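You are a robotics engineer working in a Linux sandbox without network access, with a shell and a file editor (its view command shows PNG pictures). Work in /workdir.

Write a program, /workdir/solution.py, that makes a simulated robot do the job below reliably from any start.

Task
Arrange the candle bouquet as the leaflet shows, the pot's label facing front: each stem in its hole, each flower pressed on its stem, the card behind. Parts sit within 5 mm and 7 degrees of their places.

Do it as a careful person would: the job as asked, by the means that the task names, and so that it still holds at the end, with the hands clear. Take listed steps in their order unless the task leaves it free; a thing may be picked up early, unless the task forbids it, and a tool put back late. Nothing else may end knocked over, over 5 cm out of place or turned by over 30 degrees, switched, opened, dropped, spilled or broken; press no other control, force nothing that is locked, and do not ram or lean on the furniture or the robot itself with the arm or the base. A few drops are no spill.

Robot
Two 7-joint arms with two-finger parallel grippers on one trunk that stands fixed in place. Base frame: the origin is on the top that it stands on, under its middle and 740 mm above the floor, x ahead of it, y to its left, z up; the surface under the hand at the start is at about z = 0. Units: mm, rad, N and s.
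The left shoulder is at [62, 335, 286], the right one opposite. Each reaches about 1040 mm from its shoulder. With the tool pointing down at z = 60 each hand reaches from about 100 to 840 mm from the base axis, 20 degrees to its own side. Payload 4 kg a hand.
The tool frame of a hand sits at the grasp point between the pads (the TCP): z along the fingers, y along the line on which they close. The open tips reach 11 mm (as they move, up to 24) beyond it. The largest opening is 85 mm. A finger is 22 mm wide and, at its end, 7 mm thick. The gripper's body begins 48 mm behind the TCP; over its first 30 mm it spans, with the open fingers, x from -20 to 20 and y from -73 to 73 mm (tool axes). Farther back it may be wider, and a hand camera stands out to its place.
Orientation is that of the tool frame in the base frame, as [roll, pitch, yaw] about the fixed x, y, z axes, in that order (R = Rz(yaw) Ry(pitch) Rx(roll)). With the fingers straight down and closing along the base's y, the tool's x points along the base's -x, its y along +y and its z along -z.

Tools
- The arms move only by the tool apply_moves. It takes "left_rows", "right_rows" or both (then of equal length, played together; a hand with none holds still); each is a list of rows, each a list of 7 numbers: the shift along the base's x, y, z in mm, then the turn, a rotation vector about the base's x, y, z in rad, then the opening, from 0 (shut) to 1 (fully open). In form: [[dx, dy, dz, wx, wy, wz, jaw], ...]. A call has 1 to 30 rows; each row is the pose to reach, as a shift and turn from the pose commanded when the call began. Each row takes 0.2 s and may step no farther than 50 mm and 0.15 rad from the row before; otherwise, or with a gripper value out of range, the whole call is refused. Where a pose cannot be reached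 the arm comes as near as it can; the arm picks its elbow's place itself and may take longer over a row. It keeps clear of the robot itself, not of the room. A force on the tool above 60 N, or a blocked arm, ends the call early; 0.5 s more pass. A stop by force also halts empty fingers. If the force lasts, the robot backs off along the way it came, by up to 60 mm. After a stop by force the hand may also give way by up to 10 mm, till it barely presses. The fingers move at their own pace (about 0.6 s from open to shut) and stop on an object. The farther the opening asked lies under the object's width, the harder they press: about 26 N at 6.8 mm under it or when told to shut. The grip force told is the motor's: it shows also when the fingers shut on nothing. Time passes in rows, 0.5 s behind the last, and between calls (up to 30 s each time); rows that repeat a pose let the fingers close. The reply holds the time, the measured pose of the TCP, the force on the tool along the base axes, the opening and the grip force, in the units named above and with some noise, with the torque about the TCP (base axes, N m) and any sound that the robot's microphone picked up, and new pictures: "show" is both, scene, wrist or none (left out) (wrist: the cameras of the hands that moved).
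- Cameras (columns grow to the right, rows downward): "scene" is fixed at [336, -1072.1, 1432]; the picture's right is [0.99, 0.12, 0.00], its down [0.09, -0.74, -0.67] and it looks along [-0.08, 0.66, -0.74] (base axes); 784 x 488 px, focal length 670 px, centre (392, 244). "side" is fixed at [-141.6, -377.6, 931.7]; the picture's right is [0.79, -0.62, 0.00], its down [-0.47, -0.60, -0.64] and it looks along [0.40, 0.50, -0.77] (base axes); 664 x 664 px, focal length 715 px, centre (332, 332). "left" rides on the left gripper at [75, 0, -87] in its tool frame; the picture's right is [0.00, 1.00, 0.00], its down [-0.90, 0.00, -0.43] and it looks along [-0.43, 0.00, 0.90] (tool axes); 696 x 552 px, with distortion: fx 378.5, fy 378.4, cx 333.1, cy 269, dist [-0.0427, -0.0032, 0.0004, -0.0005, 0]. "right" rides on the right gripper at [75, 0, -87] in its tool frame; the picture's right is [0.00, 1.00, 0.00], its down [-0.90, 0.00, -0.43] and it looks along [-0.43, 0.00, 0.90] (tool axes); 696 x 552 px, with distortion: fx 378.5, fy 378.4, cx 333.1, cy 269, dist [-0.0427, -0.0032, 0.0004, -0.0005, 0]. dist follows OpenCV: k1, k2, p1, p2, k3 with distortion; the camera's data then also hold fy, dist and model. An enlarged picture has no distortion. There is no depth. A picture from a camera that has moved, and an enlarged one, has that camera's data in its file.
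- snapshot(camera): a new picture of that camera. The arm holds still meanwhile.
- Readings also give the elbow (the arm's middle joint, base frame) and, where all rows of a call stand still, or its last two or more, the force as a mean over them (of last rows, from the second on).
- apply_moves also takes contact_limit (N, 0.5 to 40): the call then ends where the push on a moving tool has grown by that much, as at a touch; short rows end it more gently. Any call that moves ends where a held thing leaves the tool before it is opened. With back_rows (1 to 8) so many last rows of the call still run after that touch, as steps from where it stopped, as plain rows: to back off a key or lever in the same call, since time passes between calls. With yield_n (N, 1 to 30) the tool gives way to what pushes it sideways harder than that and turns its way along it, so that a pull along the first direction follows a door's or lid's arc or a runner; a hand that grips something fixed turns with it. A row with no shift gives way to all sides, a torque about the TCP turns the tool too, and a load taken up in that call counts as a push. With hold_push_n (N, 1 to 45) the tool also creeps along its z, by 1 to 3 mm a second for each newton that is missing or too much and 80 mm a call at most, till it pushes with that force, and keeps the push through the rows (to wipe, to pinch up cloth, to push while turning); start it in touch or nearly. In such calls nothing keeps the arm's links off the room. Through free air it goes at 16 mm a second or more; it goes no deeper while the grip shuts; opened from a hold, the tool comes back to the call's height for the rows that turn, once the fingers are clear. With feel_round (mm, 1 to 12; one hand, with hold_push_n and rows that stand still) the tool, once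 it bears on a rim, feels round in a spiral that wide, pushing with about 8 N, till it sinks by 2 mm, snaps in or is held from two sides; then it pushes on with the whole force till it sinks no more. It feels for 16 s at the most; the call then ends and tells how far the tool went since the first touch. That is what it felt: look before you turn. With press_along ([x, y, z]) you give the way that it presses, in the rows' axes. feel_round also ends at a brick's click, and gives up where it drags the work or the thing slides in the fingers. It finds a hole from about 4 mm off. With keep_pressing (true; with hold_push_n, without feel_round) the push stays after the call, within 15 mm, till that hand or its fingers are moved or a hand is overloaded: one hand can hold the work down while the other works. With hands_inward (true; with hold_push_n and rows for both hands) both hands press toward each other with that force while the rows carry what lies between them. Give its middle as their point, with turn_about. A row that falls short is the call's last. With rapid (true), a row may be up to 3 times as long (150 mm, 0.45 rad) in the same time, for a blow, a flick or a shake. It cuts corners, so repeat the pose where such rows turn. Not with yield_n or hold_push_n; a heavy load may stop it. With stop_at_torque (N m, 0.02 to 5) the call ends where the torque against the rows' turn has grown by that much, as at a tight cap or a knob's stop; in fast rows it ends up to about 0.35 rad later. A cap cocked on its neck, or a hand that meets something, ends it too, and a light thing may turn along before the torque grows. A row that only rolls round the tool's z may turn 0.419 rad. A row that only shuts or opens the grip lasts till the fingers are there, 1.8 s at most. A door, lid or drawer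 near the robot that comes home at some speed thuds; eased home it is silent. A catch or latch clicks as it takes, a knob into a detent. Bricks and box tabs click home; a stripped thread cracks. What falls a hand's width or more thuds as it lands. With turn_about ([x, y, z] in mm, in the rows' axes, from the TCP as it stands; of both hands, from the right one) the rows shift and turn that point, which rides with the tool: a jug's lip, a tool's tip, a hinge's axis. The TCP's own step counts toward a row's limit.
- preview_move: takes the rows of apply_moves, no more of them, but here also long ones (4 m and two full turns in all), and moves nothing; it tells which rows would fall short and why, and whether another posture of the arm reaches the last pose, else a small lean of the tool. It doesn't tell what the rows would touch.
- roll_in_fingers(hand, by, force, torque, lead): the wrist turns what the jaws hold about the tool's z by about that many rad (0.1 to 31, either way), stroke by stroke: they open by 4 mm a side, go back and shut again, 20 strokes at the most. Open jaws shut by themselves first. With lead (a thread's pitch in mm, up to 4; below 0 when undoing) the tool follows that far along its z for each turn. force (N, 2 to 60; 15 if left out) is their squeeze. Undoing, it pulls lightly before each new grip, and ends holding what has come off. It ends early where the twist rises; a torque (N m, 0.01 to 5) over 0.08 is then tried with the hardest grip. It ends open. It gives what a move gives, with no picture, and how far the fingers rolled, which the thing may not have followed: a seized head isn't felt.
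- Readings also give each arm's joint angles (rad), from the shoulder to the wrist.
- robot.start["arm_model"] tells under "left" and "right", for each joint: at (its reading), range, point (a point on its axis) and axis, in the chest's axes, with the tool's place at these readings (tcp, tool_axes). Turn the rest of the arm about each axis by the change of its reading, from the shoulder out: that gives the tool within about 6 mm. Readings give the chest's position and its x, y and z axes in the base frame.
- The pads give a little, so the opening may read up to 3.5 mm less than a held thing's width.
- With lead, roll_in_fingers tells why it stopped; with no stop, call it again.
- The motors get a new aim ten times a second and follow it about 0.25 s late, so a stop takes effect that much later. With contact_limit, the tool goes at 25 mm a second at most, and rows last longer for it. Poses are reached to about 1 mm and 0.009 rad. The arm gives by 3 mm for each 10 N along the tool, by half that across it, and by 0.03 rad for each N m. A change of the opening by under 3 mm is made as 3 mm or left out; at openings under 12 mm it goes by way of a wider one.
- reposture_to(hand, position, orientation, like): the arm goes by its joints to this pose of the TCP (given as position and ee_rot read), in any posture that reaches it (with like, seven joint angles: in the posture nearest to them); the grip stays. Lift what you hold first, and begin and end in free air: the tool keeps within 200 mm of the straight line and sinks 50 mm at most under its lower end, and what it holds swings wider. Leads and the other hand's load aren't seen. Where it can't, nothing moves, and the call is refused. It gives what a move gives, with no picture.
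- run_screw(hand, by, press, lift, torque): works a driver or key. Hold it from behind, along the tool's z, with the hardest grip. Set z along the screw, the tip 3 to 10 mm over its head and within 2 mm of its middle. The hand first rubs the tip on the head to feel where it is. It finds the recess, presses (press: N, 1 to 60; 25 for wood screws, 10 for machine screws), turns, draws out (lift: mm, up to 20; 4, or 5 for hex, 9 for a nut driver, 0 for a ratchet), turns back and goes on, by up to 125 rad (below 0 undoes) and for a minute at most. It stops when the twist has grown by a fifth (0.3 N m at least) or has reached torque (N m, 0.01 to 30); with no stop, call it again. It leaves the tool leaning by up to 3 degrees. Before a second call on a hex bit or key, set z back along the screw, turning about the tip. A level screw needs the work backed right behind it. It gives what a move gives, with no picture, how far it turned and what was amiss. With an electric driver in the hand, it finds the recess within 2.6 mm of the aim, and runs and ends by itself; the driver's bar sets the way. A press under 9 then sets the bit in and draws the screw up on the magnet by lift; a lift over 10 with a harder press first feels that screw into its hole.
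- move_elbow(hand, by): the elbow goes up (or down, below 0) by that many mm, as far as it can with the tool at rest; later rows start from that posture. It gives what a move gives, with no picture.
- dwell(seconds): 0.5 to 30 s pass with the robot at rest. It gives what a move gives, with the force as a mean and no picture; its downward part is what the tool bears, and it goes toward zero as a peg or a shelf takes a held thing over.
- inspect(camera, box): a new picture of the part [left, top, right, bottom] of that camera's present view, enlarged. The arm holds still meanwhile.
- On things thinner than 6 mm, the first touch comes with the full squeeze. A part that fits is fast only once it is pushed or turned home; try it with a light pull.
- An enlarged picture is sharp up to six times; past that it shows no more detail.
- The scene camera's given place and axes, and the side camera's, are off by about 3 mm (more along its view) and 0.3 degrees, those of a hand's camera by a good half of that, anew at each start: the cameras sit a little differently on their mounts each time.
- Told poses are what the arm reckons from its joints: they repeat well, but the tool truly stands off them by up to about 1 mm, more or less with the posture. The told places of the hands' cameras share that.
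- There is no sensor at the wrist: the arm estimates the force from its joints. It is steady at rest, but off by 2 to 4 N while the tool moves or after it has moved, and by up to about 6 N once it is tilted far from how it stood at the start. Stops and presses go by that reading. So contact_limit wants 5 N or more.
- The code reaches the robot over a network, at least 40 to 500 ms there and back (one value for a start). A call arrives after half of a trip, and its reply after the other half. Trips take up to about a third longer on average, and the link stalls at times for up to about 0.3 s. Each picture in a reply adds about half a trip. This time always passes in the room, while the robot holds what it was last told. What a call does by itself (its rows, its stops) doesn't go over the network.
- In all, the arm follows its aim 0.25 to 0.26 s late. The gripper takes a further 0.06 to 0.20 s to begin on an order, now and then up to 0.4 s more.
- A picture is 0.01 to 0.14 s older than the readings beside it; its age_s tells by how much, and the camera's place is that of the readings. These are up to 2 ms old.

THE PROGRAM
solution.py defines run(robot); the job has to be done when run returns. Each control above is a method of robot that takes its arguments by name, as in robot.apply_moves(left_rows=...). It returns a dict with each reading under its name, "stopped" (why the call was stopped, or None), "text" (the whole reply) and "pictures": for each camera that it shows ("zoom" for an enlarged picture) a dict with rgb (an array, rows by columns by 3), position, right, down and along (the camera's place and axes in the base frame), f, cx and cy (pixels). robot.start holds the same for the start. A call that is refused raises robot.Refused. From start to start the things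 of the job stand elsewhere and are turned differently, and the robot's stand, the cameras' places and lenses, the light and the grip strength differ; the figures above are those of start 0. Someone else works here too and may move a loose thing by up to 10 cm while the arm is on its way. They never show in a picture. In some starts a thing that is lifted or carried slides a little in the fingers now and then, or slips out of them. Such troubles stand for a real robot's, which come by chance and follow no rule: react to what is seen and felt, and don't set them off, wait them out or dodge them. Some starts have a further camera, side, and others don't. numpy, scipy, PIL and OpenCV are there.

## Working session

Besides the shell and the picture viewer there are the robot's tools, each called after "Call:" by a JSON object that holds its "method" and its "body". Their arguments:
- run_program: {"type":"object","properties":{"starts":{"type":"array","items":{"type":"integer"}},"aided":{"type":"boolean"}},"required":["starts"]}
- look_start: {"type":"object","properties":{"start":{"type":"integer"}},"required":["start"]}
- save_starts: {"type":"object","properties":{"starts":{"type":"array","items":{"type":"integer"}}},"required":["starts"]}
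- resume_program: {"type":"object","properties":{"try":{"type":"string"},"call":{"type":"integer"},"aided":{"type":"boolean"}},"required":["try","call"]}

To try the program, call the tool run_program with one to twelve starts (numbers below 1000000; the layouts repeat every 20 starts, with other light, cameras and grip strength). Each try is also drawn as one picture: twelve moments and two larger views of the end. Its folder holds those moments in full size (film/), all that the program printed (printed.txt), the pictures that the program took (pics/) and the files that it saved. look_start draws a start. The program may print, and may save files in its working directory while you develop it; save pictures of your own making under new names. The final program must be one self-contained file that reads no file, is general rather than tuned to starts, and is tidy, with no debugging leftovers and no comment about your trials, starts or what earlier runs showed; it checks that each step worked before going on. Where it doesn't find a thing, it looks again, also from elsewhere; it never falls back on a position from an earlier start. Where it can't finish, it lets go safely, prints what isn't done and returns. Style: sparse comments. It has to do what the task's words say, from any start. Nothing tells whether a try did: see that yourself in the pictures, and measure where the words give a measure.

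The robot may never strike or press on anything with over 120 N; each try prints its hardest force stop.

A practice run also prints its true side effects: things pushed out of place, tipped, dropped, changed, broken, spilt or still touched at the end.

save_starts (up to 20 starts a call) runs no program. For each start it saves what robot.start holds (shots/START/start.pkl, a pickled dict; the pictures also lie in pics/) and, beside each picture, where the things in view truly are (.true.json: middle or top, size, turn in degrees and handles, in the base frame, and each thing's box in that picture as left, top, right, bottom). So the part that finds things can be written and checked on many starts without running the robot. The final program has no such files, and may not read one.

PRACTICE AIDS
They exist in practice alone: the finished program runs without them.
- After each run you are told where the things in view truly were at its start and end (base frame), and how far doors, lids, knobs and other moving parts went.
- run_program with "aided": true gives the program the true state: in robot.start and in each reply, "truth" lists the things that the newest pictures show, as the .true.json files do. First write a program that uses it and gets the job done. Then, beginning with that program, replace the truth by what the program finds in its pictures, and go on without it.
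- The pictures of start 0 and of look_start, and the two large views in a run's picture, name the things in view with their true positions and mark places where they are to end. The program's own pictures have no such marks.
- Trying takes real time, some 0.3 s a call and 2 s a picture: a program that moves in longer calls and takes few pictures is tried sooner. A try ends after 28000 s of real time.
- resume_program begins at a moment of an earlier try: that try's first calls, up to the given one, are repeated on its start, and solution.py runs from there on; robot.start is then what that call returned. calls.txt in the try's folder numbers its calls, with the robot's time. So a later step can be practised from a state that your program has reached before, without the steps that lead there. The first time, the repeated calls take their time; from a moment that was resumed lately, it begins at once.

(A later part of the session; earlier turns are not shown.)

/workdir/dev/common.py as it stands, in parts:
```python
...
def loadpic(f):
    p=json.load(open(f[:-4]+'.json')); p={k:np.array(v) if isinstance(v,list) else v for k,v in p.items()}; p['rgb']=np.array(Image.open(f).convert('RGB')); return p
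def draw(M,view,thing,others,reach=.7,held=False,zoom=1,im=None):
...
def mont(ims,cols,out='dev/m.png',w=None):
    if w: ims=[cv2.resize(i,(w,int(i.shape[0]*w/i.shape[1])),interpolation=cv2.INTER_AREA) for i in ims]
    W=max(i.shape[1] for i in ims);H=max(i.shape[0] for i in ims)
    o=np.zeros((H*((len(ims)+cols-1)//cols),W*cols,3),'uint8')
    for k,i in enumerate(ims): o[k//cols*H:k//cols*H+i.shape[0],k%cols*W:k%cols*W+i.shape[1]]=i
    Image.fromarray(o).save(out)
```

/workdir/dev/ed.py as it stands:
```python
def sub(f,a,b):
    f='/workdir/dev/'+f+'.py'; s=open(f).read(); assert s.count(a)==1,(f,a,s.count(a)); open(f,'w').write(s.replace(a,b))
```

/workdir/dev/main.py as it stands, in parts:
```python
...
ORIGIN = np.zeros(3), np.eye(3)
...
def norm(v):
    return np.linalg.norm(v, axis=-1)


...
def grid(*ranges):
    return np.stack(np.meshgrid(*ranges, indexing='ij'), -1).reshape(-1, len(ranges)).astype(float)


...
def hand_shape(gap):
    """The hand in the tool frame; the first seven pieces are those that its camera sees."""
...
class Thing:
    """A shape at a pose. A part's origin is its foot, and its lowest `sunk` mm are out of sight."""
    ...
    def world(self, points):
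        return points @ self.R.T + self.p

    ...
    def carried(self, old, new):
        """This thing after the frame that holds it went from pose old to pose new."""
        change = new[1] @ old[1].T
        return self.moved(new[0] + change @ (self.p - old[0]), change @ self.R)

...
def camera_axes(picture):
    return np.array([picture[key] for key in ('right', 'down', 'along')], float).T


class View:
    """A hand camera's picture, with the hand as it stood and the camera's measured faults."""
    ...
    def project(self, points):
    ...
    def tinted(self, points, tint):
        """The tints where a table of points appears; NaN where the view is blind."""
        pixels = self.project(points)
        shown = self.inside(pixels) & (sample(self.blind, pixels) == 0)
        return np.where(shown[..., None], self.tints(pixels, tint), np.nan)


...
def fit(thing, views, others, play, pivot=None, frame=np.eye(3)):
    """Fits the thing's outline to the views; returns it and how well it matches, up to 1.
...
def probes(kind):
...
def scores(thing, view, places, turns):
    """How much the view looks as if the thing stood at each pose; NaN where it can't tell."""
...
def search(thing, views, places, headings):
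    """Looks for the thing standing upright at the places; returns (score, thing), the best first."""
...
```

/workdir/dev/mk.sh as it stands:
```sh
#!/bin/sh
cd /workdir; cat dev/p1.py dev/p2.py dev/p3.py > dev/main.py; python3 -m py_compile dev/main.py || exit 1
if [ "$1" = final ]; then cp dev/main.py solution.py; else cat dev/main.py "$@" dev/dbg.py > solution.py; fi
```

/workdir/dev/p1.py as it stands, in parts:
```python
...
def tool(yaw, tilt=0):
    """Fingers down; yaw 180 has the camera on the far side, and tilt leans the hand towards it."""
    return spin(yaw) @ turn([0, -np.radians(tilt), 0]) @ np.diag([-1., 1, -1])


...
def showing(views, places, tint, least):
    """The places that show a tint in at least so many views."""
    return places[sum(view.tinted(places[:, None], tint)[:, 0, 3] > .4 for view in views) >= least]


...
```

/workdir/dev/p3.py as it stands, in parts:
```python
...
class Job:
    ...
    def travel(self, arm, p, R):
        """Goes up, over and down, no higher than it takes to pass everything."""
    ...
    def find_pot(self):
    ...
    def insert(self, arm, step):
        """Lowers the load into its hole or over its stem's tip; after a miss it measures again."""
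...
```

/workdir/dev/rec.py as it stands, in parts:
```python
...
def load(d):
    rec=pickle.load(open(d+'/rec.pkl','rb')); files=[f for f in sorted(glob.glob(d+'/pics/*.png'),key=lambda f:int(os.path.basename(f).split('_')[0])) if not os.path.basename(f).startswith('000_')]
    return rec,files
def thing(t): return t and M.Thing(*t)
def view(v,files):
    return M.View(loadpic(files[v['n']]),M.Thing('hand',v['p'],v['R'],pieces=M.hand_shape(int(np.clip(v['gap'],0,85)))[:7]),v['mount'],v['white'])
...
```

```bash
cd /workdir; cat dev/rec.py; cat dev/common.py; cat dev/drop.py; cat dev/mkdrop.sh; cat dev/scan.py; cat dev/ed.py
```

```text
import sys; sys.path.insert(0,'dev')
from common import *
import pickle, main as M
def load(d):
    rec=pickle.load(open(d+'/rec.pkl','rb')); files=[f for f in sorted(glob.glob(d+'/pics/*.png'),key=lambda f:int(os.path.basename(f).split('_')[0])) if not os.path.basename(f).startswith('000_')]
    return rec,files
def thing(t): return t and M.Thing(*t)
def view(v,files):
    return M.View(loadpic(files[v['n']]),M.Thing('hand',v['p'],v['R'],pieces=M.hand_shape(int(np.clip(v['gap'],0,85)))[:7]),v['mount'],v['white'])
def fits(d):
    rec,files=load(d)
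    for r in rec:
        if r[0]=='fit': yield r[1],r[2],files
def refit(f,files,**over):
    vs=[view(v,files) for v in f['views']]; f={**f,**over}; others=[thing(o) for o in f['others']]
    t,m=M.fit(thing(f['thing']),vs,others,f['play'],f['pivot'],f['frame'],**f['k'])
    return t,m,vs,others
def show(f,files,t=None,text=''):
    ims=[]
    for v in f['views']:
        im=draw(M,view(v,files),t or thing(f['out']),[thing(o) for o in f['others']])
        cv2.putText(im,f"{text} {f['thing'][0]} pic{v['n']} m{np.max(f['match']):.2f}",(5,25),0,.8,(255,255,255),2); ims.append(im)
    return ims
if __name__=='__main__':
    import re
    ims=[]
    for d in sys.argv[3:]:
        for tag,f,files in fits(d):
            if re.search(sys.argv[1],f"{tag} {f['thing'][0]} pic{f['views'][-1]['n']} "): ims+=show(f,files,text=d.split('start')[1]+' '+tag)
    cols=int(sys.argv[2]); print(len(ims)); mont(ims[:cols*(cols)],cols,w=min(696,1560//cols))
import json,glob,os,sys,numpy as np,cv2
from PIL import Image
np.set_printoptions(precision=2,suppress=True,linewidth=220)
def loadpic(f):
    p=json.load(open(f[:-4]+'.json')); p={k:np.array(v) if isinstance(v,list) else v for k,v in p.items()}; p['rgb']=np.array(Image.open(f).convert('RGB')); return p
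def draw(M,view,thing,others,reach=.7,held=False,zoom=1,im=None):
    if im is None:
        im=cv2.resize(view.picture['rgb'],None,fx=zoom,fy=zoom,interpolation=cv2.INTER_CUBIC)
        im=(255*(im/255.)**.75).astype('uint8')
    e=M.find_edges(view,thing,others,reach)
    if len(e):
        px=view.project(thing.world(e[:,:3])); er=M.edge_errors(view,thing,e)
        for p,r,ee in zip(px,er,e):
            c=(0,255,255) if ee[9] and abs(r)<2 else (255,255,0) if ee[9] else (255,0,0)
            cv2.circle(im,tuple(np.round(((p+.5)*zoom-.5)).astype(int).tolist()),1 ,c,-1)
    return im
def mont(ims,cols,out='dev/m.png',w=None):
    if w: ims=[cv2.resize(i,(w,int(i.shape[0]*w/i.shape[1])),interpolation=cv2.INTER_AREA) for i in ims]
    W=max(i.shape[1] for i in ims);H=max(i.shape[0] for i in ims)
    o=np.zeros((H*((len(ims)+cols-1)//cols),W*cols,3),'uint8')
    for k,i in enumerate(ims): o[k//cols*H:k//cols*H+i.shape[0],k%cols*W:k%cols*W+i.shape[1]]=i
    Image.fromarray(o).save(out)


# ======== practice only: lets go of loads on purpose, to exercise the recovery ========
import os as _os
_seed = int(_os.getcwd().split('start')[-1]); _rng = np.random.default_rng(_seed)
_KINDS = __KINDS__
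_cand = [s for s in STEPS if s[0] in _KINDS]
_plan = {_cand[i]: _rng.uniform(.05, 1) for i in _rng.choice(len(_cand), min(__N__, len(_cand)), replace=False)}
_hover = Job.hover
def _hover2(self, arm, step):
    if step not in _plan:
        return _hover(self, arm, step)
    share, travel, move = _plan.pop(step), Job.travel, Arm.move
    def fake(self, a, p, R):
        if a is not arm: return travel(self, a, p, R)
        Job.travel = travel
        legs = []; pose0 = arm.pose
        def note(s, p, R=None, **k): legs.append((p, R)); raise StopIteration
        lo, hi = pose0[0], p
        total = norm(hi - lo)
        def play(s, poses, **k):
            for i, q in enumerate(poses):
                if q[0][2] - lo[2] > 25 and norm((q[0] - hi)[:2]) < (1 - share) * norm((hi - lo)[:2]) + 1 or (share < .15 and q[0][2] - lo[2] > 45):
                    Arm.play = _play
                    _play(s, poses[:i + 1], **k)
                    gap, load, s.load = s.gap, s.load, None
                    _log('DROP', step, 'at', load.carried(ORIGIN, s.pose).p); print('DROP', step, '%.2f' % share, end=' ')
                    s.jaws(WIDTH[step[0]] + 14); s.jaws(gap); s.load = load
                    return _play(s, [s.aim])
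            _play(s, poses, **k)
        _play, Arm.play = Arm.play, play
        try: travel(self, a, p, R)
        finally: Arm.play = _play
    Job.travel = fake
    try: return _hover(self, arm, step)
    finally: Job.travel = travel
Job.hover = _hover2
#!/bin/sh
cd /workdir; sed "s/__KINDS__/$1/; s/__N__/$2/" dev/drop.py > dev/_drop.py; dev/mk.sh dev/_drop.py
import sys,re,collections
sys.path.insert(0,'dev')
from rec import *
for d in sys.argv[1:]:
    L=open(d+'/log.txt').read().split('\n'); cur=None; hov=collections.Counter(); notes=[]; fmax=0
    for l in L:
        m=re.match(r"\s*([\d.]+) do \[(.*)\]",l)
        if m: cur=m[2]
        if ' hover [' in l: hov[cur]+=1
        if 'MISHAP' in l: notes.append(l.strip()[:60])
        if 'out of reach' in l: notes.append('reach@'+l.split()[0])
        m=re.search(r'F \[([^\]]*)\]',l)
        if m: fmax=max(fmax,np.linalg.norm(np.array(m[1].split(),float)))
    notes+=[f'{k}x{v}' for k,v in hov.items() if v>1]
    F=list(fits(d)); worst=collections.defaultdict(float); low=collections.defaultdict(lambda:1)
    for tag,f,_ in F:
        if tag in('take','check_load','check_placed','track_pot','review'):
            t=thing(f['out']); low[tag]=min(low[tag],f['match'])
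            if f['truth'] and t.kind!='pot':
                e=M.norm(t.middle-f['truth']['centre']); 
                if e>3.2: notes.append(f"{tag}:{t.kind}:pic{f['views'][-1]['n']}:{e:.1f}")
            if tag=='check_load':
                a=thing(f['thing']); s,g=M.norm(t.middle-a.middle),M.angle(t.axis,a.axis)
                if s>3.5 or g>4: notes.append(f'slid {t.kind} {s:.0f}mm {g:.0f}d')
    R=[f for tag,f,_ in F if tag=='review'][-8:]; lean=''
    if len(R)==8 and R[0]['truth']:
        P=np.array(R[0]['truth']['centre'])[:2]
        lean=' '.join('%.1f'%M.norm(np.array(f['truth']['centre'])[:2]-P-M.HOLES[h][:2]) for f,h in zip(R[1:],(3,2,4,1,5,6,0)))
    elif len(R)==8: lean='~'+' '.join('%.1f'%M.norm((thing(f['out']).middle-thing(f['thing']).middle)[:2]) for f in R[1:])
    print(d[5:],'lean',lean,'F%.0f'%fmax,'low',' '.join('%.2f'%v for v in low.values()),notes)
def sub(f,a,b):
    f='/workdir/dev/'+f+'.py'; s=open(f).read(); assert s.count(a)==1,(f,a,s.count(a)); open(f,'w').write(s.replace(a,b))
```

```bash
cd /workdir; cat > dev/fp.py <<'EOF'
import sys,re,time; sys.path.insert(0,'dev')
from rec import *
def cases(d):
    rec,files=load(d); sv=[r for r in rec if r[0]=='survey']
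    if not sv: return
    sv=sv[0]; pot=thing(sv[2]); cal=sv[3]; others=[]; pics=[]
    for r in rec:
        if r[0]=='fit' and r[1]=='track_pot' and r[2]['match']>.7: others=[thing(o) for o in r[2]['others']]
        if r[0]=='pic' and r[2]=='find_pot' and r[1]>sv[1]:
            pics.append(r[1])
            if len(pics)==2:
                vs=[]
                for k,n in enumerate(pics):
                    p=loadpic(files[n]); 
                    la=np.array([[0,1,0],[-.9,0,-.43],[-.43,0,.9]]).T
                    R=M.Rotation.from_matrix(M.camera_axes(p)@la.T).as_matrix()
                    hand=M.Thing('hand',p['position']-R@M.CAMERA,R,pieces=M.hand_shape(85)[:7])
                    vs.append(M.View(p,hand,*cal[k]))
                placed=[o for o in others if M.norm((o.p-pot.p)[:2])<70 and o.p[2]<175]
                yield pics,pot,placed,vs
                pics=[]
if __name__=='__main__':
  for d in sys.argv[1:]:
    if not os.path.exists(d+'/rec.pkl'): continue
    for k,(pics,pot,placed,vs) in enumerate(cases(d)):
        if k>1: break
        t=time.time()
        out,m=M.fit(pot,vs,placed,[3,3,.5,.01,.01,2])
        s=f'{d[5:]} {pics} n{len(placed)} old m{m:.2f} d{M.norm(out.p-pot.p):.1f} |'
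        places = M.grid(np.arange(100, 750, 3), np.arange(-600, 600, 3), [pot.p[2]])
        for sc,g in M.search(M.Thing('pot', M.ORIGIN[0]), vs, places, range(-30, 30, 5))[:4]:
            near = g.p + M.grid(np.arange(-6, 7, 1.5), np.arange(-6, 7, 1.5), [0])
            g=M.search(g, vs, near, range(-30, 30, 1))[0][1]
            out,m=M.fit(g,vs,[o.carried(pot.pose,g.pose) for o in placed],[3,3,.5,.01,.01,2])
            s+=f' s{sc:.2f} m{m:.2f} d{M.norm(out.p-pot.p):.0f};'
        print(s,'%.1fs'%(time.time()-t),flush=True)
EOF
dev/mk.sh; ls -d runs/02[0-6]* runs/01[6-9]* | OMP_NUM_THREADS=1 xargs -P 4 -n 3 python3 dev/fp.py 2>&1 | cut -c1-200; nproc
```

```text
Traceback (most recent call last):
Traceback (most recent call last):
  File "/workdir/dev/fp.py", line 25, in <module>
    for k,(pics,pot,placed,vs) in enumerate(cases(d)):
                                  ~~~~~~~~~^^^^^^^^^^
  File "/workdir/dev/fp.py", line 8, in cases
    if r[0]=='fit' and r[1]=='track_pot' and r[2]['match']>.7: others=[thing(o) for o in r[2]['others']]
                                             ^^^^^^^^^^^^^^^^
TypeError: '>' not supported between instances of 'list' and 'float'
  File "/workdir/dev/fp.py", line 25, in <module>
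    for k,(pics,pot,placed,vs) in enumerate(cases(d)):
                                  ~~~~~~~~~^^^^^^^^^^
  File "/workdir/dev/fp.py", line 8, in cases
    if r[0]=='fit' and r[1]=='track_pot' and r[2]['match']>.7: others=[thing(o) for o in r[2]['others']]
                                             ^^^^^^^^^^^^^^^^
TypeError: '>' not supported between instances of 'list' and 'float'
Traceback (most recent call last):
  File "/workdir/dev/fp.py", line 25, in <module>
    for k,(pics,pot,placed,vs) in enumerate(cases(d)):
                                  ~~~~~~~~~^^^^^^^^^^
  File "/workdir/dev/fp.py", line 8, in cases
    if r[0]=='fit' and r[1]=='track_pot' and r[2]['match']>.7: others=[thing(o) for o in r[2]['others']]
                                             ^^^^^^^^^^^^^^^^
TypeError: '>' not supported between instances of 'list' and 'float'
Traceback (most recent call last):
  File "/workdir/dev/fp.py", line 25, in <module>
    for k,(pics,pot,placed,vs) in enumerate(cases(d)):
                                  ~~~~~~~~~^^^^^^^^^^
  File "/workdir/dev/fp.py", line 8, in cases
    if r[0]=='fit' and r[1]=='track_pot' and r[2]['match']>.7: others=[thing(o) for o in r[2]['others']]
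                                             ^^^^^^^^^^^^^^^^
TypeError: '>' not supported between instances of 'list' and 'float'
Traceback (most recent call last):
  File "/workdir/dev/fp.py", line 25, in <module>
    for k,(pics,pot,placed,vs) in enumerate(cases(d)):
                                  ~~~~~~~~~^^^^^^^^^^
  File "/workdir/dev/fp.py", line 8, in cases
    if r[0]=='fit' and r[1]=='track_pot' and r[2]['match']>.7: others=[thing(o) for o in r[2]['others']]
                                             ^^^^^^^^^^^^^^^^
TypeError: '>' not supported between instances of 'list' and 'float'
021_start36 [25, 26] n1 old m0.92 d0.7 | s0.95 m0.92 d1; s0.38 m0.24 d33; s0.37 m0.30 d12; s0.36 m0.26 d32; 9.3s
021_start37 [21, 22] n0 old m0.99 d1.1 | s0.96 m0.99 d1; s0.39 m0.25 d32; s0.38 m0.23 d40; s0.36 m0.26 d20; 9.9s
022_start36 [25, 26] n1 old m0.99 d1.6 | s0.99 m0.99 d2; s0.39 m0.25 d33; s0.37 m0.27 d25; s0.37 m0.26 d34; 9.6s
022_start39 [48, 49] n6 old m0.68 d0.5 | s0.80 m0.67 d0; s0.38 m0.18 d35; s0.36 m0.21 d40; s0.34 m0.20 d22; 10.4s
021_start36 [81, 82] n10 old m0.87 d0.6 | s0.74 m0.87 d1; s0.34 m0.19 d34; s0.34 m0.33 d56; s0.32 m0.32 d17; 9.1s
022_start36 [39, 40] n1 old m0.99 d2.0 | s0.96 m0.99 d2; s0.39 m0.23 d36; s0.37 m0.23 d27; s0.36 m0.62 d57; 8.3s
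021_start37 [36, 37] n0 old m0.91 d1.3 | s0.92 m0.91 d1; s0.38 m0.21 d36; s0.38 m0.22 d35; s0.36 m0.23 d40; 8.7s
022_start39 [67, 68] n7 old m0.68 d0.9 | s0.81 m0.68 d1; s0.37 m0.19 d30; s0.35 m0.21 d22; s0.34 m0.34 d55; 9.4s
023_start42 [33, 34] n3 old m0.90 d1.4 | s0.89 m0.90 d1; s0.36 m0.26 d39; s0.36 m0.25 d40; s0.35 m0.23 d41; 8.2s
021_start38 [25, 26] n1 old m0.99 d1.8 | s0.97 m0.99 d2; s0.39 m0.23 d35; s0.38 m0.23 d36; s0.37 m0.26 d28; 9.0s
022_start37 [21, 22] n0 old m0.96 d0.2 | s0.95 m0.96 d0; s0.39 m0.23 d36; s0.38 m0.26 d25; s0.37 m0.59 d56; 9.4s
023_start40 [43, 44] n5 old m0.95 d1.4 | s0.92 m0.95 d1; s0.37 m0.24 d32; s0.35 m0.26 d34; s0.35 m0.26 d41; 8.4s
021_start38 [39, 40] n1 old m1.00 d1.7 | s0.97 m0.99 d2; s0.40 m0.26 d32; s0.38 m0.25 d37; s0.36 m0.26 d25; 11.5s
022_start37 [35, 36] n0 old m0.70 d0.9 | s0.92 m0.70 d1; s0.39 m0.21 d34; s0.38 m0.22 d22; s0.36 m0.47 d56; 11.5s
023_start42 [47, 48] n3 old m0.87 d2.0 | s0.84 m0.87 d2; s0.36 m0.21 d39; s0.36 m0.22 d40; s0.36 m0.22 d36; 12.6s
023_start40 [57, 58] n5 old m0.97 d1.4 | s0.93 m0.96 d1; s0.37 m0.23 d36; s0.35 m0.26 d33; s0.34 m0.27 d43; 12.1s
021_start39 [48, 49] n6 old m0.66 d1.5 | s0.83 m0.66 d1; s0.38 m0.18 d33; s0.34 m0.19 d31; s0.34 m0.36 d54; 11.5s
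022_start38 [25, 26] n1 old m0.97 d4.4 | s0.86 m0.97 d4; s0.37 m0.21 d22; s0.37 m0.22 d27; s0.37 m0.22 d32; 12.7s
023_start43 [43, 44] n5 old m0.98 d1.9 | s0.91 m0.98 d2; s0.38 m0.22 d33; s0.36 m0.22 d38; s0.35 m0.21 d29; 12.3s
023_start41 [56, 57] n8 old m0.65 d0.8 | s0.79 m0.65 d1; s0.37 m0.22 d24; s0.36 m0.21 d41; s0.34 m0.21 d41; 11.0s
023_start41 [70, 71] n8 old m0.68 d0.8 | s0.79 m0.68 d1; s0.38 m0.23 d15; s0.35 m0.19 d41; s0.34 m0.17 d28; 8.7s
021_start39 [63, 64] n6 old m0.68 d1.5 | s0.83 m0.67 d2; s0.38 m0.16 d34; s0.35 m0.37 d54; s0.34 m0.19 d31; 11.0s
023_start43 [58, 59] n5 old m0.98 d1.7 | s0.92 m0.97 d2; s0.38 m0.22 d34; s0.36 m0.22 d38; s0.36 m0.20 d29; 10.6s
022_start38 [39, 40] n1 old m0.98 d3.2 | s0.92 m0.98 d3; s0.39 m0.21 d31; s0.37 m0.20 d28; s0.36 m0.17 d33; 11.2s
026_start50 [75, 76] n11 old m0.86 d1.4 | s0.64 m0.85 d1; s0.33 m0.24 d23; 5.6s
026_start53 [75, 76] n11 old m0.89 d1.6 | s0.67 m0.88 d2; s0.34 m0.18 d36; s0.32 m0.23 d35; 5.3s
024_start47 [38, 39] n4 old m0.60 d2.6 | s0.90 m0.70 d2; s0.36 m0.22 d26; s0.36 m0.21 d39; s0.36 m0.19 d32; 7.3s
026_start50 [91, 92] n13 old m0.88 d1.3 | s0.71 m0.88 d1; s0.35 m0.21 d34; s0.33 m0.27 d38; s0.32 m0.30 d29; 4.9s
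024_start47 [40, 41] n4 old m0.61 d2.8 | s0.87 m0.62 d3; s0.36 m0.19 d35; s0.36 m0.22 d27; s0.35 m0.21 d40; 5.1s
026_start51 [75, 76] n11 old m0.84 d0.9 | s0.72 m0.85 d1; s0.33 m0.21 d30; s0.33 m0.28 d34; s0.32 m0.27 d29; 4.6s
026_start51 [95, 96] n11 old m0.81 d0.9 | s0.72 m0.84 d1; s0.33 m0.21 d30; s0.32 m0.28 d33; s0.32 m0.28 d29; 4.1s
026_start52 [75, 76] n11 old m0.60 d0.7 | s0.34 m0.29 d30; s0.32 m0.22 d16; s0.30 m0.37 d56; 3.2s
026_start52 [79, 80] n11 old m0.58 d0.7 | s0.34 m0.29 d30; s0.32 m0.23 d16; s0.30 m0.33 d56; 3.2s
2
```

```bash
cd /workdir; cat > dev/fp2.py <<'EOF'
import sys; sys.path.insert(0,'dev')
from fp import *
ims=[]
for d in sys.argv[1:]:
    pics,pot,placed,vs=next(cases(d))
    out,m=M.fit(pot,vs,placed,[3,3,.5,.01,.01,2])
    for v in vs:
        c=v.project(pot.p).astype(int); im=draw(M,v,out,placed,zoom=3)
        x,y=np.clip(c*3-[330,330],0,None); ims.append(im[y:y+600,x:x+660])
        print(d, M.scores(pot,v,pot.p[None],pot.R[None]), [np.nanmean(v.tinted(pot.world(p.points)[None],p.tint)[...,3]).round(2) for p in M.probes('pot')])
mont(ims,2)
EOF
OMP_NUM_THREADS=1 python3 dev/fp2.py runs/026_start52 runs/023_start41
```

```text
runs/026_start52 [0.58] [np.float32(0.64), np.float32(0.54), np.float32(0.44)]
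runs/026_start52 [0.58] [np.float32(0.59), np.float32(0.42), np.float32(0.59)]
runs/023_start41 [0.68] [np.float32(0.92), np.float32(0.56), np.float32(0.53)]
runs/023_start41 [0.88] [np.float32(0.85), np.float32(0.8), np.float32(0.94)]
```

View /workdir/dev/m.png

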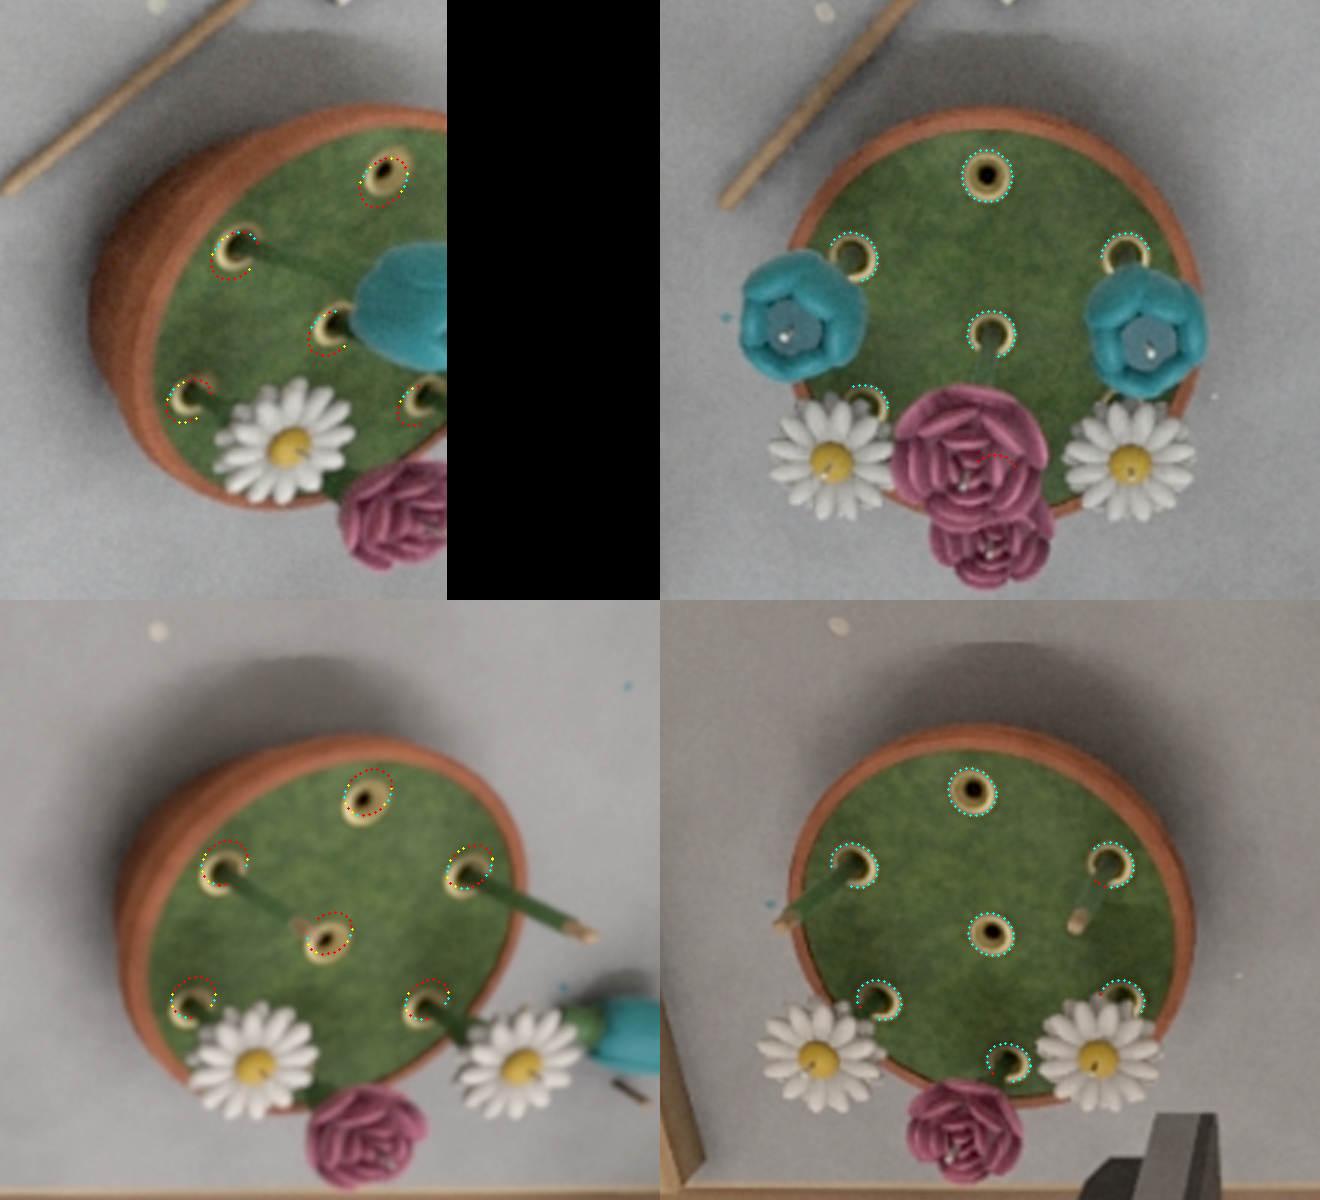

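```bash
cd /workdir; cp dev/p1.py dev/p1_c.py; cp dev/p2.py dev/p2_c.py; cp dev/p3.py dev/p3_c.py
python3 - <<'EOF'
import sys; sys.path.insert(0,'dev')
from ed import sub
sub('p1','''    """The places that show a tint in at least so many views."""
    return places[sum(view.tinted(places[:, None], tint)[:, 0, 3] > .4 for view in views) >= least]
''','''    """Whether each place shows a tint in at least so many views."""
    return sum(view.tinted(places[:, None], tint)[:, 0, 3] > .4 for view in views) >= least
''')
sub('p1','''    places = showing(views, places + probe.points[-2], probe.tint, 1) - probe.points[-2]
''','''    spots = probe.points if thing.kind == 'pot' else probe.points[-2:-1]
    places = places[np.any([showing(views, places + spot, probe.tint, 1) for spot in spots], 0)]
''')
sub('p1','''        seeds = showing(views, places, probe.tint, 3)
''','''        seeds = places[showing(views, places, probe.tint, 3)]
''')
sub('p3','''            return search(pot, views, near, range(-30, 30, 1))[0][1]
''','''            score, pot = search(pot, views, near, range(-30, 30, 1))[0]
            return pot if score > .47 else None
''')
sub('p3','''    def find_pot(self):
        for x, y, z in ((400, 200, 390), (480, 200, 380), (330, 420, 390), (300, 200, 390)):
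            views = []
            for arm in self.arms:
                self.travel(arm, np.array([x, y * arm.side, z], float), tool(180))
''','''    def find_pot(self):
        middle = np.clip(self.pot.p[1], -100, 100) if self.pot else 0
        for x, y, z in ((400, 200, 390), (480, 200, 380), (330, 420, 390), (300, 200, 390)):
            views = []
            for arm in self.arms:
                self.travel(arm, np.array([x, middle + y * arm.side, z], float), tool(180))
''')
EOF
dev/mk.sh; OMP_NUM_THREADS=1 python3 dev/fp.py runs/026_start52 runs/026_start50 | cut -c1-200
awk '$1>555' runs/026_start50/log.txt | head -75 | cut -c1-190
```

```text
026_start52 [75, 76] n11 old m0.60 d0.7 | s0.66 m0.59 d1; s0.36 m0.30 d26; s0.35 m0.18 d21; s0.35 m0.29 d10; 5.3s
026_start52 [79, 80] n11 old m0.58 d0.7 | s0.66 m0.58 d1; s0.36 m0.26 d33; s0.35 m0.33 d55; s0.35 m0.32 d11; 4.5s
026_start50 [75, 76] n11 old m0.86 d1.4 | s0.64 m0.85 d1; s0.33 m0.24 d23; s0.32 m0.25 d18; s0.31 m0.24 d35; 5.1s
026_start50 [91, 92] n13 old m0.88 d1.3 | s0.71 m0.88 d1; s0.35 m0.21 d34; s0.33 m0.18 d69; s0.33 m0.27 d38; 5.3s
 555.1     . l 8 [327.8 227.1 176.4] F [ 2.4 -1.4 -0.5] g 26.8 0.0 q [ 0.5  0.3 -0.1  2.   0.3  1.1  0.8] 
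 556.7     . l 3 [327.6 227.3 176.6] F [ 1.1 -1.2  0.1] g 8.0 40.8 q [ 0.5  0.3 -0.1  2.   0.3  1.1  0.8] 
 556.7 insert ['left', ('card', 0)]
 558.1     . l 4 [328.1 227.1 213.1] F [ 0.6 -1.9 -0.1] g 8.0 40.7 q [ 0.5  0.2 -0.1  2.   0.2  1.2  0.9] 
 558.1 hover ['left', ('card', 0)]
 562.1     . l 6 [328.7 227.2 373.1] F [ 0.9 -1.   1. ] g 8.0 40.9 q [ 0.5  0.1 -0.1  1.6  0.2  1.7  1. ] 
 565.1     . l 8 [361.4 -18.4 373.6] F [ 2.  -1.1 -0.3] g 8.0 40.4 q [ 0.8  0.5 -0.2  1.   0.2  1.9  0.6] 
 565.1 DROP ('card', 0) at [359.4 -17.5 210.1]
 566.5     . l 3 [361.4 -18.4 373.4] F [ 2.2 -0.9 -0.5] g 21.6 0.1 q [ 0.8  0.5 -0.2  1.   0.2  1.9  0.6] ['heard: thud']
 568.1     . l 3 [361.4 -18.4 373.3] F [ 2.2 -1.1 -0.3] g 0.0 33.3 q [ 0.8  0.5 -0.2  1.   0.2  1.9  0.6] 
 569.0     . l 1 [361.4 -18.4 373.3] F [ 2.2 -1.2 -0.5] g 0.0 32.7 q [ 0.8  0.5 -0.2  1.   0.2  1.9  0.6] 
 569.0 MISHAP in hover it slipped out of the fingers
 569.0 withdraw []
 570.6     . l 3 [361.4 -18.4 373.3] F [ 2.2 -1.  -0.4] g 16.0 0.0 q [ 0.8  0.5 -0.2  1.   0.2  1.9  0.6] 
 575.0     . l 15 [359.7 261.8 389.8] F [1.2 0.5 0.3] g 16.0 0.1 q [ 0.4 -0.   0.1  1.6 -0.   1.6 -0.2] 
 575.0 recover []
 575.0 find_pot []
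 576.3     . l 2 [400.1 199.1 389.5] F [1.5 0.3 0.4] g 16.0 0.0 q [ 0.4  0.1  0.1  1.5 -0.   1.6 -0.3] 
 579.0     . r 5 [ 398.8 -201.8  389.6] F [-0.5 -0.1 -0.1] g 58.8 0.0 q [ 0.2  0.1 -0.2  1.5  0.   1.6 -0.4] 
 580.5     . r 1 [ 398.7 -200.   390.7] F [-0.9 -0.6 -0.3] g 58.8 0.0 q [ 0.2  0.1 -0.2  1.5  0.   1.6 -0.4] 
 580.5 face_front []
 580.5 find_fallen ['card']
 580.5 overview []
 583.5     . r 5 [ 359.2 -398.3  390.4] F [-0.8 -1.  -0.6] g 58.8 0.0 q [-0.2 -0.   0.   1.6  0.   1.5  0.2] 
 585.1     . l 4 [341.9 129.7 269.9] F [ 0.  -0.3  1.2] g 16.0 0.0 q [ 0.6  0.1 -0.   1.8  0.   1.2 -0.6] 
 587.0     . l 3 [341.9 129.6 269.7] F [-0.1 -0.2  0.9] g 84.8 0.1 q [ 0.6  0.1 -0.   1.8  0.   1.2 -0.6] 
 592.0     . l 20 [234.5 129.4 248.1] F [ 1.2 -0.1  0.9] g 84.8 0.0 q [ 0.8  0.1 -0.4  2.   0.3  1.2  1. ] 
 594.1     . l 8 [191.3 129.4 240.3] F [ 3.9 -2.5  0.7] g 84.8 0.0 q [ 0.9 -0.2 -0.5  2.3  0.4  0.9  1.5] 
 598.4     . l 13 [314.3   7.1 240. ] F [ 0.7 -0.6 -1.2] g 84.8 0.1 q [ 0.9  0.6 -0.2  1.4  0.3  1.5  0.4] 
 602.6     . l 16 [358.8 261.8 390.3] F [ 1.1  1.2 -1.3] g 84.8 0.2 q [ 0.4 -0.   0.2  1.6  0.   1.6 -0.2] 
 604.4     . r 5 [ 437.5 -269.   239.6] F [-2.2 -2.2 -0.2] g 58.8 0.1 q [ 0.1  0.5 -0.1  1.5 -0.   1.5 -0.1] 
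 606.8     . r 3 [ 436.5 -270.1  240.5] F [-2.  -1.9 -0.9] g 85.2 0.1 q [ 0.1  0.5 -0.1  1.5 -0.   1.5 -0.1] 
 611.7     . r 20 [ 218.  -211.8  240.3] F [-0.4 -1.  -1.1] g 85.2 0.0 q [ 0.5 -0.2 -0.6  2.3  0.3  1.1  1.2] 
 612.5     . r 1 [ 207.6 -209.3  239.9] F [-0.4  0.3 -0.5] g 85.2 0.0 q [ 0.5 -0.2 -0.6  2.3  0.3  1.1  1.3] 
 617.4     . r 20 [ 250.4 -311.8  240.3] F [-1.1 -0.6 -1.5] g 85.2 0.0 q [-0.1  0.1 -0.2  2.1  0.   1.4 -0. ] 
 621.0     . r 15 [ 282.6 -389.2  240.2] F [-0.9  1.6  0.1] g 85.2 0.1 q [-0.5 -0.   0.3  2.2 -0.4  1.2 -0.9] 
 621.0   hunt card pics [77, 78, 79, 80, 81, 82] 7.8s truth [([376.0, -24.0, 78.0], 91)]
 621.0      cand [373.7 -30.4  77.4] tilt 89 score 0.84
 621.0      cand [475.2 -51.9  12.1] tilt 90 score 0.78
 621.0      cand [480.5 -73.4   7.4] tilt 90 score 0.78
 621.0   fit find_fallen card pic [77, 78, 79, 80, 81, 82] moved [5.6 4.  4.6] tilt 91.1 match 76 err [-0.7 -0.3  1. ] 91 0.8s
 621.0   fit find_fallen card pic [77, 78, 79, 80, 81, 82] moved [ 2.  -1.7  1.1] tilt 89.3 match 36 err [101.2 -29.7 -64.2] 91 0.8s
 621.0   fit find_fallen card pic [77, 78, 79, 80, 81, 82] moved [ 1.3 -1.8 -2.1] tilt 89.2 match 40 err [106.9 -51.1 -72. ] 91 0.8s
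 621.0   fit find_fallen card pic [77, 78, 79, 80, 81, 82] moved [ 3.9 -2.8 -2. ] tilt 91.5 match 45 err [107.8 -13.9 -73.9] 91 0.7s
 621.0   fit find_fallen card pic [77, 78, 79, 80, 81, 82] moved [ 5.3  1.6 -4.2] tilt 89.9 match 45 err [106.8 -34.8 -72.7] 91 0.7s
 621.0   fit find_fallen card pic [77, 78, 79, 80, 81, 82] moved [ 0.4 -1.2 -3.1] tilt 92.3 match 36 err [108.8  83.2 -73.9] 91 0.6s
 621.0   fit find_fallen card pic [77, 78, 79, 80, 81, 82] moved [-0.9 -0.4  5.1] tilt 90.0 match 41 err [104.3  48.3 -66.8] 91 0.6s
 621.0   fit find_fallen card pic [77, 78, 79, 80, 81, 82] moved [ 0.7 -4.3  0. ] tilt 90.2 match 42 err [ 101.1 -226.3  -64.9] 91 0.5s
 621.0   fit find_fallen card pic [77, 78, 79, 80, 81, 82] moved [ 1.7 -1.7  0.6] tilt 96.7 match 38 err [111.5  -3.3 -78.1] 91 0.7s
 621.0   fit find_fallen card pic [77, 78, 79, 80, 81, 82] moved [-3.4 -1.2  2.7] tilt 89.9 match 38 err [106.7 -74.2 -72.6] 91 0.7s
 621.0   fit find_fallen card pic [77, 78, 79, 80, 81, 82] moved [ 2.1 -3.5 -0.2] tilt 93.0 match 44 err [110.4   8.5 -76.1] 91 0.7s
 621.0   fit find_fallen card pic [77, 78, 79, 80, 81, 82] moved [ 2.5 -1.8 -1.6] tilt 89.4 match 27 err [100.9  78.5 -67.3] 91 0.6s
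 621.0   fit find_fallen card pic [77, 78, 79, 80, 81, 82] moved [-3.8 -0.6  8.5] tilt 88.0 match 36 err [102.5  36.7 -65.2] 91 0.7s
 621.0   fit find_fallen card pic [77, 78, 79, 80, 81, 82] moved [1.6 2.3 0.3] tilt 90.6 match 41 err [107.5  18.9 -73.5] 91 0.7s
 621.0   fit find_fallen card pic [77, 78, 79, 80, 81, 82] moved [ 2.2 -3.1 -0.7] tilt 89.1 match 34 err [107.   -3.1 -71.7] 91 0.7s
 621.0   fit find_fallen card pic [77, 78, 79, 80, 81, 82] moved [-0.2  0.3  2.7] tilt 88.4 match 28 err [104.1  58.2 -70.1] 91 0.7s
 621.0   fit find_fallen card pic [77, 78, 79, 80, 81, 82] moved [0. 0. 0.] tilt 91.1 match 76 err [-0.7 -0.3  1. ] 91 0.7s
 621.0   fit find_fallen card pic [77, 78, 79, 80, 81, 82] moved [-0.   0.3  0.6] tilt 90.5 match 44 err [107.1 -34.5 -73. ] 91 0.8s
 621.0   fit find_fallen card pic [77, 78, 79, 80, 81, 82] moved [ 0.1 -0.1  0. ] tilt 91.6 match 44 err [107.9 -13.9 -73.9] 91 0.7s
 621.0   fit find_fallen card pic [77, 78, 79, 80, 81, 82] moved [ 0.   1.7 -0.1] tilt 93.0 match 45 err [110.4  10.2 -76.1] 91 0.8s
 621.0 look_closely []
 647.4     . r 18 [ 359.8 -398.4  390. ] F [-1.3 -2.4 -1.8] g 85.2 0.0 q [-0.2 -0.   0.   1.6  0.   1.5  0.2] 
 650.6     . l 8 [378.7 -23.4 251.6] F [ 2.2 -2.3  0.5] g 84.8 0.0 q [ 0.8  0.4 -0.1  1.5  0.   1.2 -0.9] 
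 656.2     . l 19 [373.3 -26.  250.7] F [ 3.2 -0.2  0.7] g 84.8 0.1 q [ 0.5  0.5 -0.6  1.5  0.3  1.3  1.3] 
 661.2     . l 20 [385.5  15.4 242.3] F [-0.5 -1.1  0.1] g 84.8 0.0 q [ 0.6  0.5 -0.1  1.4 -0.1  1.4 -0.6] 
 664.3     . l 12 [392.9  40.3 236.6] F [ 0.6 -0.1 -0.1] g 84.8 0.0 q [ 0.6  0.3  0.2  1.8 -0.5  1.  -1.5] 
 669.4     . l 20 [380.2  38.6 237.9] F [ 0.3  0.2 -0.3] g 84.8 0.1 q [ 0.6  0.3 -0.2  1.8  0.1  0.9 -0.1] 
 671.8     . l 9 [375.1  36.5 239.8] F [ 1.4 -0.2  0.4] g 84.8 0.1 q [ 0.1  0.3 -0.5  1.9 -0.3  0.8  1.2] 
 671.8   hunt card pics [83, 84, 85, 86] 5.0s truth [([376.0, -24.0, 78.0], 91)]
 671.8      cand [374.2 -26.2  75.8] tilt 87 score 0.94
 671.8      cand [373.9 -26.2  81.9] tilt 95 score 0.94
 671.8      cand [374.9 -27.8  64.9] tilt 82 score 0.92
 671.8   fit look_closely card pic [83, 84, 85, 86] moved [-1.3  4.3 10.2] tilt 91.2 match 88 err [-0.1  0.3  1.4] 91 0.9s
 671.8   fit look_closely card pic [83, 84, 85, 86] moved [ 0.6  3.7 -8.3] tilt 91.2 match 89 err [-0.1  0.3  1.4] 91 0.8s
 671.8   fit look_closely card pic [83, 84, 85, 86] moved [-1.6  6.5 27.5] tilt 91.1 match 88 err [-0.1  0.3  1.3] 91 0.7s
```

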